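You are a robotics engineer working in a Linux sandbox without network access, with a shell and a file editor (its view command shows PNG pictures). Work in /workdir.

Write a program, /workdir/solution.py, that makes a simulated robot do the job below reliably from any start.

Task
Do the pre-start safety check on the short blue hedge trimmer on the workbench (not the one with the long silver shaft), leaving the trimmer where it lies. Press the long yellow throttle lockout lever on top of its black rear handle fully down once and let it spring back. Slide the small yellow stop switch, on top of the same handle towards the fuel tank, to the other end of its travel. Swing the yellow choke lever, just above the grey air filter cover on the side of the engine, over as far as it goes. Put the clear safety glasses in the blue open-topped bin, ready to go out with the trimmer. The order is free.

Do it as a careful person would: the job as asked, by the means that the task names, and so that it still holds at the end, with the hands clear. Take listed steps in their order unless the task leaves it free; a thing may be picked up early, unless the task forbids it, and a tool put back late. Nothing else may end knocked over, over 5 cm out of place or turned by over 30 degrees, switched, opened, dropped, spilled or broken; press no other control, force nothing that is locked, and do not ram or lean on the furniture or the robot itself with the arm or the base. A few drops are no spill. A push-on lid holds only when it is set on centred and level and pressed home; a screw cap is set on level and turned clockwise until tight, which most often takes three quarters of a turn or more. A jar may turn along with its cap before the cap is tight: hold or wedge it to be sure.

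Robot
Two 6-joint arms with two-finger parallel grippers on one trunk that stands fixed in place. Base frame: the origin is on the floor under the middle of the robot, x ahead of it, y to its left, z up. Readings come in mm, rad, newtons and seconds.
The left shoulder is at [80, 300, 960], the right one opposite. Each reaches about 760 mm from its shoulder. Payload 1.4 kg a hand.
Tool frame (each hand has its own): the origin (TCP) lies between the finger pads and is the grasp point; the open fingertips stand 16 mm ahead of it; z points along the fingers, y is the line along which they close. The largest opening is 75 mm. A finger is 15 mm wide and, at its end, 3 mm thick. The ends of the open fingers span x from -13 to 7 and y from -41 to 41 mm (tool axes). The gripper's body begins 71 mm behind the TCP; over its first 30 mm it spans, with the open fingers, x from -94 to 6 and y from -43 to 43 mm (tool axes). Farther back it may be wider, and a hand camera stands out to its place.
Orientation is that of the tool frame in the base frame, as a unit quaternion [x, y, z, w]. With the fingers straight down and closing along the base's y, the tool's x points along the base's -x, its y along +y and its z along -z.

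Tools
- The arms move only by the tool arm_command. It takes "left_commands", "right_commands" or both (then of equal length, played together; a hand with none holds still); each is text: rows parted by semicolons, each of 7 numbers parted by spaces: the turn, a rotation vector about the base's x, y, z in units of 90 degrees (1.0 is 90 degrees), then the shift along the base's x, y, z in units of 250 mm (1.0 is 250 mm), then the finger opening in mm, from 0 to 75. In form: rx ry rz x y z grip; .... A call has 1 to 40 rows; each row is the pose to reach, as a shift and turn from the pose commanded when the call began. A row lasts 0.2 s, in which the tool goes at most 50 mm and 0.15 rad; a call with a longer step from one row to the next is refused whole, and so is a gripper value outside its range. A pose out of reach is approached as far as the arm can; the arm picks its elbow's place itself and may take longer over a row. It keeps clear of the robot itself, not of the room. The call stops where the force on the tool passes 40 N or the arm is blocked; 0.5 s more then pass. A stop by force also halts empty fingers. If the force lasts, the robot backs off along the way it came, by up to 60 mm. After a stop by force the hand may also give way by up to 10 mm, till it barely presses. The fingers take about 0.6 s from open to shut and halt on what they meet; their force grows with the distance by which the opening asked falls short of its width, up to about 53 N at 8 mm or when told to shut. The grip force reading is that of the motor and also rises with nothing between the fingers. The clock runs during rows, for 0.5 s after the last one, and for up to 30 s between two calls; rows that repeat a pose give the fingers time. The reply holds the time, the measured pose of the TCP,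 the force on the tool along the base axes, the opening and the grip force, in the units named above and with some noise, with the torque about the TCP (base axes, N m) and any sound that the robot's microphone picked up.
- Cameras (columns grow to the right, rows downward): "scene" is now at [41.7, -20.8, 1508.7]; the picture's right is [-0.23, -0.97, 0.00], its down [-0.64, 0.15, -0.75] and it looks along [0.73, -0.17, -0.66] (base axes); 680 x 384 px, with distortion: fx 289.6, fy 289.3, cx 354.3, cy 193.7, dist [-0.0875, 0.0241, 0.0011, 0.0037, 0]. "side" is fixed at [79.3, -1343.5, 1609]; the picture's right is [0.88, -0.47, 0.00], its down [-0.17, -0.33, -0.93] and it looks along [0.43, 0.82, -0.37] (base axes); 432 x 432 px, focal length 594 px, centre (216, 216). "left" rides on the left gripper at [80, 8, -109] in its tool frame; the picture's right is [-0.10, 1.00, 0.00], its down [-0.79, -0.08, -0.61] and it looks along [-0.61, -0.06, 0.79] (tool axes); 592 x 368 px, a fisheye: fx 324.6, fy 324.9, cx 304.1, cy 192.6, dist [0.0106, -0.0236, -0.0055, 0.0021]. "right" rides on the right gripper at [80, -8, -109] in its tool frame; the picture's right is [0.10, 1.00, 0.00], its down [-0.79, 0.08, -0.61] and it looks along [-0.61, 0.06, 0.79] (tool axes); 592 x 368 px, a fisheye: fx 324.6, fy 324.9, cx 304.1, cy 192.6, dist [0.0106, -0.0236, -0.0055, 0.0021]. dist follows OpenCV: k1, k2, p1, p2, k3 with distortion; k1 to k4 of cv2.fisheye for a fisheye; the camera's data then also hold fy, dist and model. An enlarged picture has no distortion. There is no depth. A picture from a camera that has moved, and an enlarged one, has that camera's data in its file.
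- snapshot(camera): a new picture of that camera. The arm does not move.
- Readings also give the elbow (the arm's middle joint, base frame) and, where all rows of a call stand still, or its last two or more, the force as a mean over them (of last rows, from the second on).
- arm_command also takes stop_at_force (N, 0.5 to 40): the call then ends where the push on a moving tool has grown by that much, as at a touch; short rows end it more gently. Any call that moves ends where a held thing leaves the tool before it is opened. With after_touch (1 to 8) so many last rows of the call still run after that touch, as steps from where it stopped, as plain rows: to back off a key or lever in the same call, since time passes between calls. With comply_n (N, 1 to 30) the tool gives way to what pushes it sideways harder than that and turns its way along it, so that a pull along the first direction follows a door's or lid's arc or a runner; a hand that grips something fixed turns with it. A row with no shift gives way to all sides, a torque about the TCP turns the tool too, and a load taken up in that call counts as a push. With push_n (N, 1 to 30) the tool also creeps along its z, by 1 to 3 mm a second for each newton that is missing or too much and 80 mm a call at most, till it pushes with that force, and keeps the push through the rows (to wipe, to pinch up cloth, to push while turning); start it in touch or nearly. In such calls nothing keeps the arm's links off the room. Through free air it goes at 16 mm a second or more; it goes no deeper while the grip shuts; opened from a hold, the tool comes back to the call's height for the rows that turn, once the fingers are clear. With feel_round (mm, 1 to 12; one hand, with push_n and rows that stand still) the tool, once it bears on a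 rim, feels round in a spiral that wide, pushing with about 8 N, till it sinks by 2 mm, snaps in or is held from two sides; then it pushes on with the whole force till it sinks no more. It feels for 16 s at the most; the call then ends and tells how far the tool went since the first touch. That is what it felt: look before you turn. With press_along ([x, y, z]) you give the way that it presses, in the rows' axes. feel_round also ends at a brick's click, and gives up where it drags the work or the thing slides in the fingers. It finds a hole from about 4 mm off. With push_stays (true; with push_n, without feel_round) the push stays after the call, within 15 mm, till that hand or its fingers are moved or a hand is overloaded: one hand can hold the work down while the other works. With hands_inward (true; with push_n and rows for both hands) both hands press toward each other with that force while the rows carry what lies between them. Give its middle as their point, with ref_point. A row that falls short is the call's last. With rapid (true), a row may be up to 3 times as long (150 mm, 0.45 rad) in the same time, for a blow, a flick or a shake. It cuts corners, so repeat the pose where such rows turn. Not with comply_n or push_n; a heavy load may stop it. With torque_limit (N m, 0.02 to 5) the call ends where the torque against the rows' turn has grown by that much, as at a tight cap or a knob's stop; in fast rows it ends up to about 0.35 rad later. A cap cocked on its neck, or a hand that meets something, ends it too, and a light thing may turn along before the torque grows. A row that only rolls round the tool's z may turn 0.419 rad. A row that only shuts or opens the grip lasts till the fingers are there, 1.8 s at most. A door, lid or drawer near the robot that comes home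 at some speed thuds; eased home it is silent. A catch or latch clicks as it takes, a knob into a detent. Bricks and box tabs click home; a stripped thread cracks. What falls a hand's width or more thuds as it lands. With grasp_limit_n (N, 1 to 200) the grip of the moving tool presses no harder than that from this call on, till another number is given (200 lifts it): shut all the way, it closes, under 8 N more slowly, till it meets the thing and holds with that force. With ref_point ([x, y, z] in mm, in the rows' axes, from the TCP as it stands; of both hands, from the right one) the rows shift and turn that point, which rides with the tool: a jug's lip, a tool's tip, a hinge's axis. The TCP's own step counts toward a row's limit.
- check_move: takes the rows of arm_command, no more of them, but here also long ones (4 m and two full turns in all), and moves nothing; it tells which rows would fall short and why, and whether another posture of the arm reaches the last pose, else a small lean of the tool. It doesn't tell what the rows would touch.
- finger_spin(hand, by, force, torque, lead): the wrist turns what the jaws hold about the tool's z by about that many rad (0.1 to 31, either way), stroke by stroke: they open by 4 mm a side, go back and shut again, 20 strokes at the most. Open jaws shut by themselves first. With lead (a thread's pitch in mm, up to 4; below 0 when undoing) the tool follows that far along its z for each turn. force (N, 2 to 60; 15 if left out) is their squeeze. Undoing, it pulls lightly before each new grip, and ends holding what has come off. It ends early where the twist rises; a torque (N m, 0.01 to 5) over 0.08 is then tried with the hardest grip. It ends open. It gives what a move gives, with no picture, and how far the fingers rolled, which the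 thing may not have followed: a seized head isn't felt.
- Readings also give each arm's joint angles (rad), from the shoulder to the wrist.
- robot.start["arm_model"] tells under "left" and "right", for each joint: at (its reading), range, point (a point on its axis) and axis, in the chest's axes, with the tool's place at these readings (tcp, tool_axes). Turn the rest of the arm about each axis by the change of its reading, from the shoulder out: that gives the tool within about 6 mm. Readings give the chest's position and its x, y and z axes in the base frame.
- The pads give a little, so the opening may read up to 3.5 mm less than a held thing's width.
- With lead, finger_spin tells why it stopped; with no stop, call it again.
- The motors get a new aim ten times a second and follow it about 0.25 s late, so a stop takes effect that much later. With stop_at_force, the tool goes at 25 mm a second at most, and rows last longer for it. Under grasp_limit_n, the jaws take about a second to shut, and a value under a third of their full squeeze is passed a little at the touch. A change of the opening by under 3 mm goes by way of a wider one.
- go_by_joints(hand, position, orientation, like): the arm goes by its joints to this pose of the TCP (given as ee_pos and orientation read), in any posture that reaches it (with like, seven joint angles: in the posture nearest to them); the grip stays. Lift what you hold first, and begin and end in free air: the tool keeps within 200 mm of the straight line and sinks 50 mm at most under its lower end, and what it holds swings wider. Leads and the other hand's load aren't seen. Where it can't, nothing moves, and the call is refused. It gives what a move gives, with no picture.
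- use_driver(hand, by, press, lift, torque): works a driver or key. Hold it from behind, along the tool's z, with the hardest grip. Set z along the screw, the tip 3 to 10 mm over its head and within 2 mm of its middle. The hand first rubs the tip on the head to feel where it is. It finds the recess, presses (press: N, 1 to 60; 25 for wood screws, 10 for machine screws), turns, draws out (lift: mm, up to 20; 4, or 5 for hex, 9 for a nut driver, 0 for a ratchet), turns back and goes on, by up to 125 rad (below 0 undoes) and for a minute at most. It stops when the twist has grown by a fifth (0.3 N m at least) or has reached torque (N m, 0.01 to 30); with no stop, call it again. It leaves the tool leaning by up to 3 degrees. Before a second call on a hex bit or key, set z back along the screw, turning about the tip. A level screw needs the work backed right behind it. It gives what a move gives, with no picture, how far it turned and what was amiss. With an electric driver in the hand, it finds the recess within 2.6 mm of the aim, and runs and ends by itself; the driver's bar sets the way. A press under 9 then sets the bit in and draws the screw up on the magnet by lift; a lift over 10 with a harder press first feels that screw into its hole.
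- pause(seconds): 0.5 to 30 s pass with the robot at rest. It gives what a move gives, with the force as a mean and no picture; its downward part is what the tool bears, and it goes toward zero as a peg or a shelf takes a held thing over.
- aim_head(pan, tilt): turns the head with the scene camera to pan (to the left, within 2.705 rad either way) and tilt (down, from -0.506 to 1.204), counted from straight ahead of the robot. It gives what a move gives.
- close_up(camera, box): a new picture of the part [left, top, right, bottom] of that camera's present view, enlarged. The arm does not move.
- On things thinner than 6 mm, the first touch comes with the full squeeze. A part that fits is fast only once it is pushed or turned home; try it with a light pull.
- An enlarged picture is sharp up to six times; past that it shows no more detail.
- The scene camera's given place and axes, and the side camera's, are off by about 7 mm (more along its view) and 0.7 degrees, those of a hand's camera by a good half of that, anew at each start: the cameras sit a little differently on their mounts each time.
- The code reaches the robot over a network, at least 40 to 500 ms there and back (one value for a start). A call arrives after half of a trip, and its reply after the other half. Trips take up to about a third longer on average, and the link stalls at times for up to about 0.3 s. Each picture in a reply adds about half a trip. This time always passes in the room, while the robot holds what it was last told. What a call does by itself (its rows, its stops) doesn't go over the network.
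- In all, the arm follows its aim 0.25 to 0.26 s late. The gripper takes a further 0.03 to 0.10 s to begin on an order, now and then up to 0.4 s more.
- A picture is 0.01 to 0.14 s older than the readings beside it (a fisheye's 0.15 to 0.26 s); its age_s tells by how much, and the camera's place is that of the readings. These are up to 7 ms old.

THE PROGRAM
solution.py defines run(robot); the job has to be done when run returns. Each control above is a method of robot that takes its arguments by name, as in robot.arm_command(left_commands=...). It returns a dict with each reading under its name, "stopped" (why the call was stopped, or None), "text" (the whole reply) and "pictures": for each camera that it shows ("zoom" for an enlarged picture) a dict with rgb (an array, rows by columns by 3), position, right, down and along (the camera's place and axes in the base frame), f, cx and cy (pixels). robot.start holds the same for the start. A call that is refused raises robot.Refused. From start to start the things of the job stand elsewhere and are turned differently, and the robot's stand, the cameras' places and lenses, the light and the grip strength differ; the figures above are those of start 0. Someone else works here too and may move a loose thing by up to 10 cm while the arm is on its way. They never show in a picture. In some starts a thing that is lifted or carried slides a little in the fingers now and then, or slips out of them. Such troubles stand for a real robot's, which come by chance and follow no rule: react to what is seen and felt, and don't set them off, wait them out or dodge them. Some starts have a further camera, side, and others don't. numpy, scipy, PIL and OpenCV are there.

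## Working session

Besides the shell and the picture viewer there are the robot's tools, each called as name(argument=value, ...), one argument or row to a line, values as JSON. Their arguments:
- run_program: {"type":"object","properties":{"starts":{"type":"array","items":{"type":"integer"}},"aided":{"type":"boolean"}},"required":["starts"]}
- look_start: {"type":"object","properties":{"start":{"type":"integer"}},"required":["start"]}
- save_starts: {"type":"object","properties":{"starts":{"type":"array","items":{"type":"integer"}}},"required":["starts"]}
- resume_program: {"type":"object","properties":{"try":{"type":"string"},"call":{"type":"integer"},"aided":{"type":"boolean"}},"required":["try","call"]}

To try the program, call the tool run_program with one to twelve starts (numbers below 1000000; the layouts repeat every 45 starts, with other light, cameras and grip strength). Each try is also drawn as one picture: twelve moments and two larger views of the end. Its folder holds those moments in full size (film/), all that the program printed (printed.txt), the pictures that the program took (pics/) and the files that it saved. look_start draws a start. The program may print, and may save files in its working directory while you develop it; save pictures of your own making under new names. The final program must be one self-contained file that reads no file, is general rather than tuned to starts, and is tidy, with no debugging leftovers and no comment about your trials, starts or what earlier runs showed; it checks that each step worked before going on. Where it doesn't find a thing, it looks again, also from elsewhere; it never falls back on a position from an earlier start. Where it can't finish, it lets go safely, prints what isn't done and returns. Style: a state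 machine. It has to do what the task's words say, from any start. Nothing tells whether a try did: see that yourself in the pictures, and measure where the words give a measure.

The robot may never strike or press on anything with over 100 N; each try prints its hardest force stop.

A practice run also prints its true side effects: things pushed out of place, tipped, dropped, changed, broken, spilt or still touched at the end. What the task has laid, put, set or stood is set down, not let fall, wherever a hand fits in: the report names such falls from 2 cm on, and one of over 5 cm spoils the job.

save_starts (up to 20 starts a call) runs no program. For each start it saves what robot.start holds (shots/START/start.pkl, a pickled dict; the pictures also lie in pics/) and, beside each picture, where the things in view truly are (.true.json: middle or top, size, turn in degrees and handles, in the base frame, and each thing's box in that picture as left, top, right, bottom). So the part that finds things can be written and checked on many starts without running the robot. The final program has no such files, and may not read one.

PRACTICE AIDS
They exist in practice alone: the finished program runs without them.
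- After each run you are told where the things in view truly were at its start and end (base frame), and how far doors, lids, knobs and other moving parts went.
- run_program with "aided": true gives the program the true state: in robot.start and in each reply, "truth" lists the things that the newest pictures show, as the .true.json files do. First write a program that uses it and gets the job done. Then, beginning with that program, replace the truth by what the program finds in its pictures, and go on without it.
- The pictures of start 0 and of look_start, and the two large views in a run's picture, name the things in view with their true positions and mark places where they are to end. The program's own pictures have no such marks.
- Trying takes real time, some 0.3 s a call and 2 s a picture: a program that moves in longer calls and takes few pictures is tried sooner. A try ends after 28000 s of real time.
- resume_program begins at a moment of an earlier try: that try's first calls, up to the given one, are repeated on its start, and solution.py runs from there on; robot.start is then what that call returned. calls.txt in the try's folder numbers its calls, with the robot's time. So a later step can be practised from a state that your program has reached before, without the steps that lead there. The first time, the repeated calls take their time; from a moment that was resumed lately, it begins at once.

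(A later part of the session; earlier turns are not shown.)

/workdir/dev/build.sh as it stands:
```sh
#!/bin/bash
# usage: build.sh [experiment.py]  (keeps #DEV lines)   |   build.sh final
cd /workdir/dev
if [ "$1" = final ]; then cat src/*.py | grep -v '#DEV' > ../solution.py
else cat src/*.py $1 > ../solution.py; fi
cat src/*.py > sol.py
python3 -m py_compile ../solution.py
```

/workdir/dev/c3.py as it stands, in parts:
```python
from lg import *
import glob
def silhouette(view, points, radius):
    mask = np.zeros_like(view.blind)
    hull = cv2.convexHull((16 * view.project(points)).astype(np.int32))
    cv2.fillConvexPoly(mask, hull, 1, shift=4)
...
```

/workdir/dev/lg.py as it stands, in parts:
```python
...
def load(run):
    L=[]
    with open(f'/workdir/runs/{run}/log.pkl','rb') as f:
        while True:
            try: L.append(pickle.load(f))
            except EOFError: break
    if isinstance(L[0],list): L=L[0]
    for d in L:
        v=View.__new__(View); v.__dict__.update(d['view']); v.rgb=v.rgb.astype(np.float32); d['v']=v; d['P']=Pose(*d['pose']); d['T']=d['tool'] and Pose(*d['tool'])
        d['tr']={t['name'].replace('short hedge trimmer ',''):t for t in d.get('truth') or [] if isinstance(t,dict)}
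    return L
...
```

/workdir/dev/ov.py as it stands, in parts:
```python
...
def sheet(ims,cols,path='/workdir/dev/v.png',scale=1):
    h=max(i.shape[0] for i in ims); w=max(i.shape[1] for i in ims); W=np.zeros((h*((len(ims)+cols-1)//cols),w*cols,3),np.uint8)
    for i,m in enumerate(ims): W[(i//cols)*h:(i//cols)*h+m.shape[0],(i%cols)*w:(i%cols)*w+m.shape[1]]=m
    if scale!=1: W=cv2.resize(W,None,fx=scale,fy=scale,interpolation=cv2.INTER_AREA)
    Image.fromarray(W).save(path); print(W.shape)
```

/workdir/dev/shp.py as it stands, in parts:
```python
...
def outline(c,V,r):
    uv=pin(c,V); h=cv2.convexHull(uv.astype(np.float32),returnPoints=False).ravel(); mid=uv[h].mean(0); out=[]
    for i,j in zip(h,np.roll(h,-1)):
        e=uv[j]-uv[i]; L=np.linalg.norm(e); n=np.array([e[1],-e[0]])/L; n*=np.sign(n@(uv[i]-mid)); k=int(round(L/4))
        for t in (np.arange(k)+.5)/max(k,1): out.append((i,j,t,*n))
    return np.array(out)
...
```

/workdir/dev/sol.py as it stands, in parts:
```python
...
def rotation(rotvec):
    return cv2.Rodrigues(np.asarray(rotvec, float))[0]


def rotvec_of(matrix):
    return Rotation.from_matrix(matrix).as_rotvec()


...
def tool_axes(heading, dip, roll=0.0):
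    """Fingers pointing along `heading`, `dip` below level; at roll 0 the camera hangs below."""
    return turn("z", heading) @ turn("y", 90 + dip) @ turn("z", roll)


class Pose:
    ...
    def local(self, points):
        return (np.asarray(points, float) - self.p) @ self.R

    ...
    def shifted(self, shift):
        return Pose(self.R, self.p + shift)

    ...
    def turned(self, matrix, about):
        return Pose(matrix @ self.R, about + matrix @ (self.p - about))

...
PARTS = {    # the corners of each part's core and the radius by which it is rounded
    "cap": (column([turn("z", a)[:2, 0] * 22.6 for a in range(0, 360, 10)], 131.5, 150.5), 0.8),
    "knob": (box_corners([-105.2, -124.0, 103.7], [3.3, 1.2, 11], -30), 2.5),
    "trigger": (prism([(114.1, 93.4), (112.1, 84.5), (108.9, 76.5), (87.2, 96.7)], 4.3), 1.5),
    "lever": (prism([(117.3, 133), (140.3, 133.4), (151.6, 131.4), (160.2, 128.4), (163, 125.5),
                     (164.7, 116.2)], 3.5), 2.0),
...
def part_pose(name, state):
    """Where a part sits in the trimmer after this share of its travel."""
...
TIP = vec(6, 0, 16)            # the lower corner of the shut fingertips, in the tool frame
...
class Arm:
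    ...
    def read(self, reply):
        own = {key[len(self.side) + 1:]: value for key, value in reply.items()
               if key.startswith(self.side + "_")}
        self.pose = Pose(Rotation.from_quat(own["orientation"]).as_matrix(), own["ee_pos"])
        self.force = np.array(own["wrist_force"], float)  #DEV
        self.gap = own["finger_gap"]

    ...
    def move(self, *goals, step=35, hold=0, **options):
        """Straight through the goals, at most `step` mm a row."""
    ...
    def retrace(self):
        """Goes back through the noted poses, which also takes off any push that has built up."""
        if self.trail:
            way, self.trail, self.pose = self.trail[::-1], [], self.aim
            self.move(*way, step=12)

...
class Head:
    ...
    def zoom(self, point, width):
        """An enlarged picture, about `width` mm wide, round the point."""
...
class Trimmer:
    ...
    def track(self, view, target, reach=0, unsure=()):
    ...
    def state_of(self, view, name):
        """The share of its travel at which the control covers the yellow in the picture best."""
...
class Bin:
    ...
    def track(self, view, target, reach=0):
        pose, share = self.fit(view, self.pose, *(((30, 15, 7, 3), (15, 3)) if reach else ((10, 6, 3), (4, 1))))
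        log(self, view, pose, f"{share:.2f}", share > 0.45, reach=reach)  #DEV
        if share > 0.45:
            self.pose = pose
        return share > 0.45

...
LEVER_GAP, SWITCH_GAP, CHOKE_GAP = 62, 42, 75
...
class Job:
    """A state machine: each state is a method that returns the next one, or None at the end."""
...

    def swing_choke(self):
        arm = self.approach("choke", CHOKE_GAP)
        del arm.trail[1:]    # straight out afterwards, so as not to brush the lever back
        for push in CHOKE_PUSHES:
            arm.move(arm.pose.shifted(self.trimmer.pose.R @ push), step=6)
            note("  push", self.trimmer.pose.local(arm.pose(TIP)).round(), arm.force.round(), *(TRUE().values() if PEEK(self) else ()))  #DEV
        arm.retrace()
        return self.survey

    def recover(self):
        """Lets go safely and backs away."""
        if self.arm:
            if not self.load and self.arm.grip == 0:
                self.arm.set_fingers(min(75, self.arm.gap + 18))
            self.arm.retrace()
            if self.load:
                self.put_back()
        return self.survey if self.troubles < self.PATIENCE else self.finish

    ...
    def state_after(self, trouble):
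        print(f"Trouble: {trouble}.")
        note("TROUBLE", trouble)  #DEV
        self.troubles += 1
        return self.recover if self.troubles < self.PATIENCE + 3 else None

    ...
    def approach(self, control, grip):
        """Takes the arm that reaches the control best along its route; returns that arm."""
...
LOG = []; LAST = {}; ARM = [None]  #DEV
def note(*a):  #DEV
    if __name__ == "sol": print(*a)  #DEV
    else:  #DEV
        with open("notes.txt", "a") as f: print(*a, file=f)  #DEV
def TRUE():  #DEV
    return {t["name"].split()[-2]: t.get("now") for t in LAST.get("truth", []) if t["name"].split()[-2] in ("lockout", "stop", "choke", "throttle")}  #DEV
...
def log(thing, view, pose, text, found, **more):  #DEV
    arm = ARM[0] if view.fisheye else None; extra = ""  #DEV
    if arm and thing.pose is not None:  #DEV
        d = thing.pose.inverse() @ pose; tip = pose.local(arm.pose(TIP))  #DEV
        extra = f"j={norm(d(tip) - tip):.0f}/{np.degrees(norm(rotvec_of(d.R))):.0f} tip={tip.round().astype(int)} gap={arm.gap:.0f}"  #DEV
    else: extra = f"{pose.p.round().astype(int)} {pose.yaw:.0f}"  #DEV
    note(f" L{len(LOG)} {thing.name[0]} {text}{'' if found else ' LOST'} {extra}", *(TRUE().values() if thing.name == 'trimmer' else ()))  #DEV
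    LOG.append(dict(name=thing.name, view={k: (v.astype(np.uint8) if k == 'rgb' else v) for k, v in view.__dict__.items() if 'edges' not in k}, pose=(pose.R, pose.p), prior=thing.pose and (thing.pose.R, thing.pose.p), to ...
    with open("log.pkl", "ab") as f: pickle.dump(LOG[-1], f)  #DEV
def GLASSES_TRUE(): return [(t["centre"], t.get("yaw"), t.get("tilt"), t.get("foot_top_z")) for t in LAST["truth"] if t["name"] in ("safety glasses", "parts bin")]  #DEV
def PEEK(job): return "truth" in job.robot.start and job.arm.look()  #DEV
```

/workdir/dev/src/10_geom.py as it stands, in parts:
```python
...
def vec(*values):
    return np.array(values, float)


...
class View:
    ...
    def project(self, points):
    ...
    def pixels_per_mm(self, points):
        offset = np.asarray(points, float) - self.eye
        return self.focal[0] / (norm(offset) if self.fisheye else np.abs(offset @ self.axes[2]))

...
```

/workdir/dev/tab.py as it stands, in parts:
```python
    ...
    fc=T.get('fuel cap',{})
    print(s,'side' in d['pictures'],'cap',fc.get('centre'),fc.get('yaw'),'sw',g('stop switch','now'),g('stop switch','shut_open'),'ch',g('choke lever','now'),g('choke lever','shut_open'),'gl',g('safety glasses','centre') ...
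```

```bash
cd /workdir/runs; cat 025_start5/notes.txt | cut -c1-160 | sed -n '/TASK choke 1/,/TASK choke 3/p' | grep -v "travel"; grep -n "^   choke" 025_start5/notes.txt
```

```text
TASK choke 1
choke right 0 13
 L26 t 80/93 j=11/4 tip=[-226 -156  219] gap=75 -0.0 11.0 0.0 -0.0
 L27 t 71/76 j=5/2 tip=[-138 -113  171] gap=75 -0.0 11.0 0.0 -0.0
 L28 t 64/72 j=2/0 tip=[-101 -108  151] gap=75 -0.0 11.0 0.0 -0.0
 L29 t 62/71 j=0/0 tip=[ -98 -108  154] gap=75 -0.0 11.0 0.0 -0.0
 L30 t 60/68 j=2/0 tip=[ -84 -110  146] gap=75 -0.0 11.0 0.0 -0.0
 L31 t 64/70 j=1/0 tip=[ -68 -110  143] gap=75 -0.0 11.0 -0.0 -0.0
  push [ -63. -103.  143.] [-6. -8. -2.] -0.0 11.0 0.1 -0.0
  push [ -64. -102.  143.] [ 2. -2.  2.] -0.0 11.0 2.2 -0.0
  push [ -66. -102.  144.] [ 2. -4. -1.] -0.0 11.0 2.8 -0.0
  push [ -68. -102.  146.] [ 3. -2.  1.] -0.0 11.0 4.8 -0.0
  push [ -71. -100.  147.] [ 3. -3.  1.] -0.0 11.0 12.3 -0.0
  push [-80. -81. 149.] [ 1. -0.  0.] -0.0 11.0 32.3 -0.0
  push [-83. -68. 149.] [2. 1. 2.] -0.0 11.0 32.9 -0.0
  push [-86. -63. 149.] [3. 2. 1.] -0.0 11.0 32.9 -0.0
  push [-89. -61. 147.] [2. 1. 0.] -0.0 11.0 32.9 -0.0
  push [-91. -59. 147.] [3. 2. 0.] -0.0 11.0 32.9 -0.0
 L32 t 105/110 [574  31 929] -0 -0.0 11.0 32.9
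   switch 1.00 -26 -16 1 15 36 52 38
   choke 0.62 378 425 474 504 476 412 345
TASK choke 2
choke left 0 12
shift left [-3.4 -2.3  4.2]
 L33 t 66/78 j=18/5 tip=[-211   18  225] gap=75 -0.0 11.0 32.9 -0.0
 L34 t 78/86 j=20/2 tip=[-154 -108  163] gap=75 -0.0 11.0 32.9 -0.0
 L35 t 61/68 j=4/0 tip=[-102 -111  150] gap=75 -0.0 11.0 32.9 -0.0
 L36 t 57/66 j=1/0 tip=[-101 -108  155] gap=75 -0.0 11.0 32.9 -0.0
 L37 t 58/62 j=2/0 tip=[ -86 -108  145] gap=75 -0.0 11.0 32.9 -0.0
 L38 t 54/62 j=1/0 tip=[ -84 -110  146] gap=75 -0.0 11.0 32.9 -0.0
 L39 t 50/58 j=1/0 tip=[ -69 -110  142] gap=75 -0.0 11.0 32.9 -0.0
 L40 t 50/58 j=0/0 tip=[ -69 -110  142] gap=75 -0.0 11.0 32.9 -0.0
   err [ 0.9 -0.4  1.3]
   err [ 0.9 -0.3  1.1]
 L41 t 49/58 j=1/0 tip=[ -69 -109  142] gap=75 -0.0 11.0 32.9 -0.0
   err [ 0.5 -0.8  1.3]
 L42 t 50/58 j=0/0 tip=[ -68 -109  142] gap=75 -0.0 11.0 32.9 -0.0
   err [ 0.6 -0.7  1.8]
   err [ 0.6 -0.6  1.3]
   err [ 0.5 -0.6  1.3]
 L43 t 50/58 j=0/0 tip=[ -68 -110  142] gap=75 -0.0 11.0 32.9 -0.0
  push [ -69. -104.  143.] [  8. -13.  -0.] -0.0 11.0 45.0 -0.0
  push [ -70. -104.  142.] [  8. -12.  -0.] -0.0 11.0 45.0 -0.0
  push [ -71. -104.  143.] [  8. -11.  -0.] -0.0 11.0 45.0 -0.0
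  push [ -75. -102.  144.] [ 7. -9.  0.] -0.0 11.0 45.0 -0.0
  push [-77. -83. 158.] [ 1. -2.  0.] -0.0 11.0 45.0 -0.0
  push [-79. -76. 157.] [ 4. -5.  1.] -0.0 11.0 45.0 -0.0
  push [-81. -73. 156.] [ 3. -4.  0.] -0.0 11.0 45.0 -0.0
  push [-84. -70. 157.] [ 4. -4.  1.] -0.0 11.0 45.0 -0.0
  push [-87. -67. 156.] [ 4. -4.  1.] -0.0 11.0 45.0 -0.0
  push [-89. -64. 155.] [ 2. -2.  0.] -0.0 11.0 45.0 -0.0
 L44 t 111/116 [574  33 929] -1 -0.0 11.0 45.0
   switch 0.97 -24 -15 0 14 35 50 38
   choke 0.85 314 364 413 469 513 508 447
TASK choke 3
5:   choke 0.00 470 425 376 322 270 210 159
85:   choke 0.62 378 425 474 504 476 412 345
122:   choke 0.85 314 364 413 469 513 508 447
148:   choke 0.87 308 363 414 471 509 502 432
175:   choke 0.87 309 360 414 469 511 501 436
199:   choke 0.87 314 363 420 471 513 506 436
```

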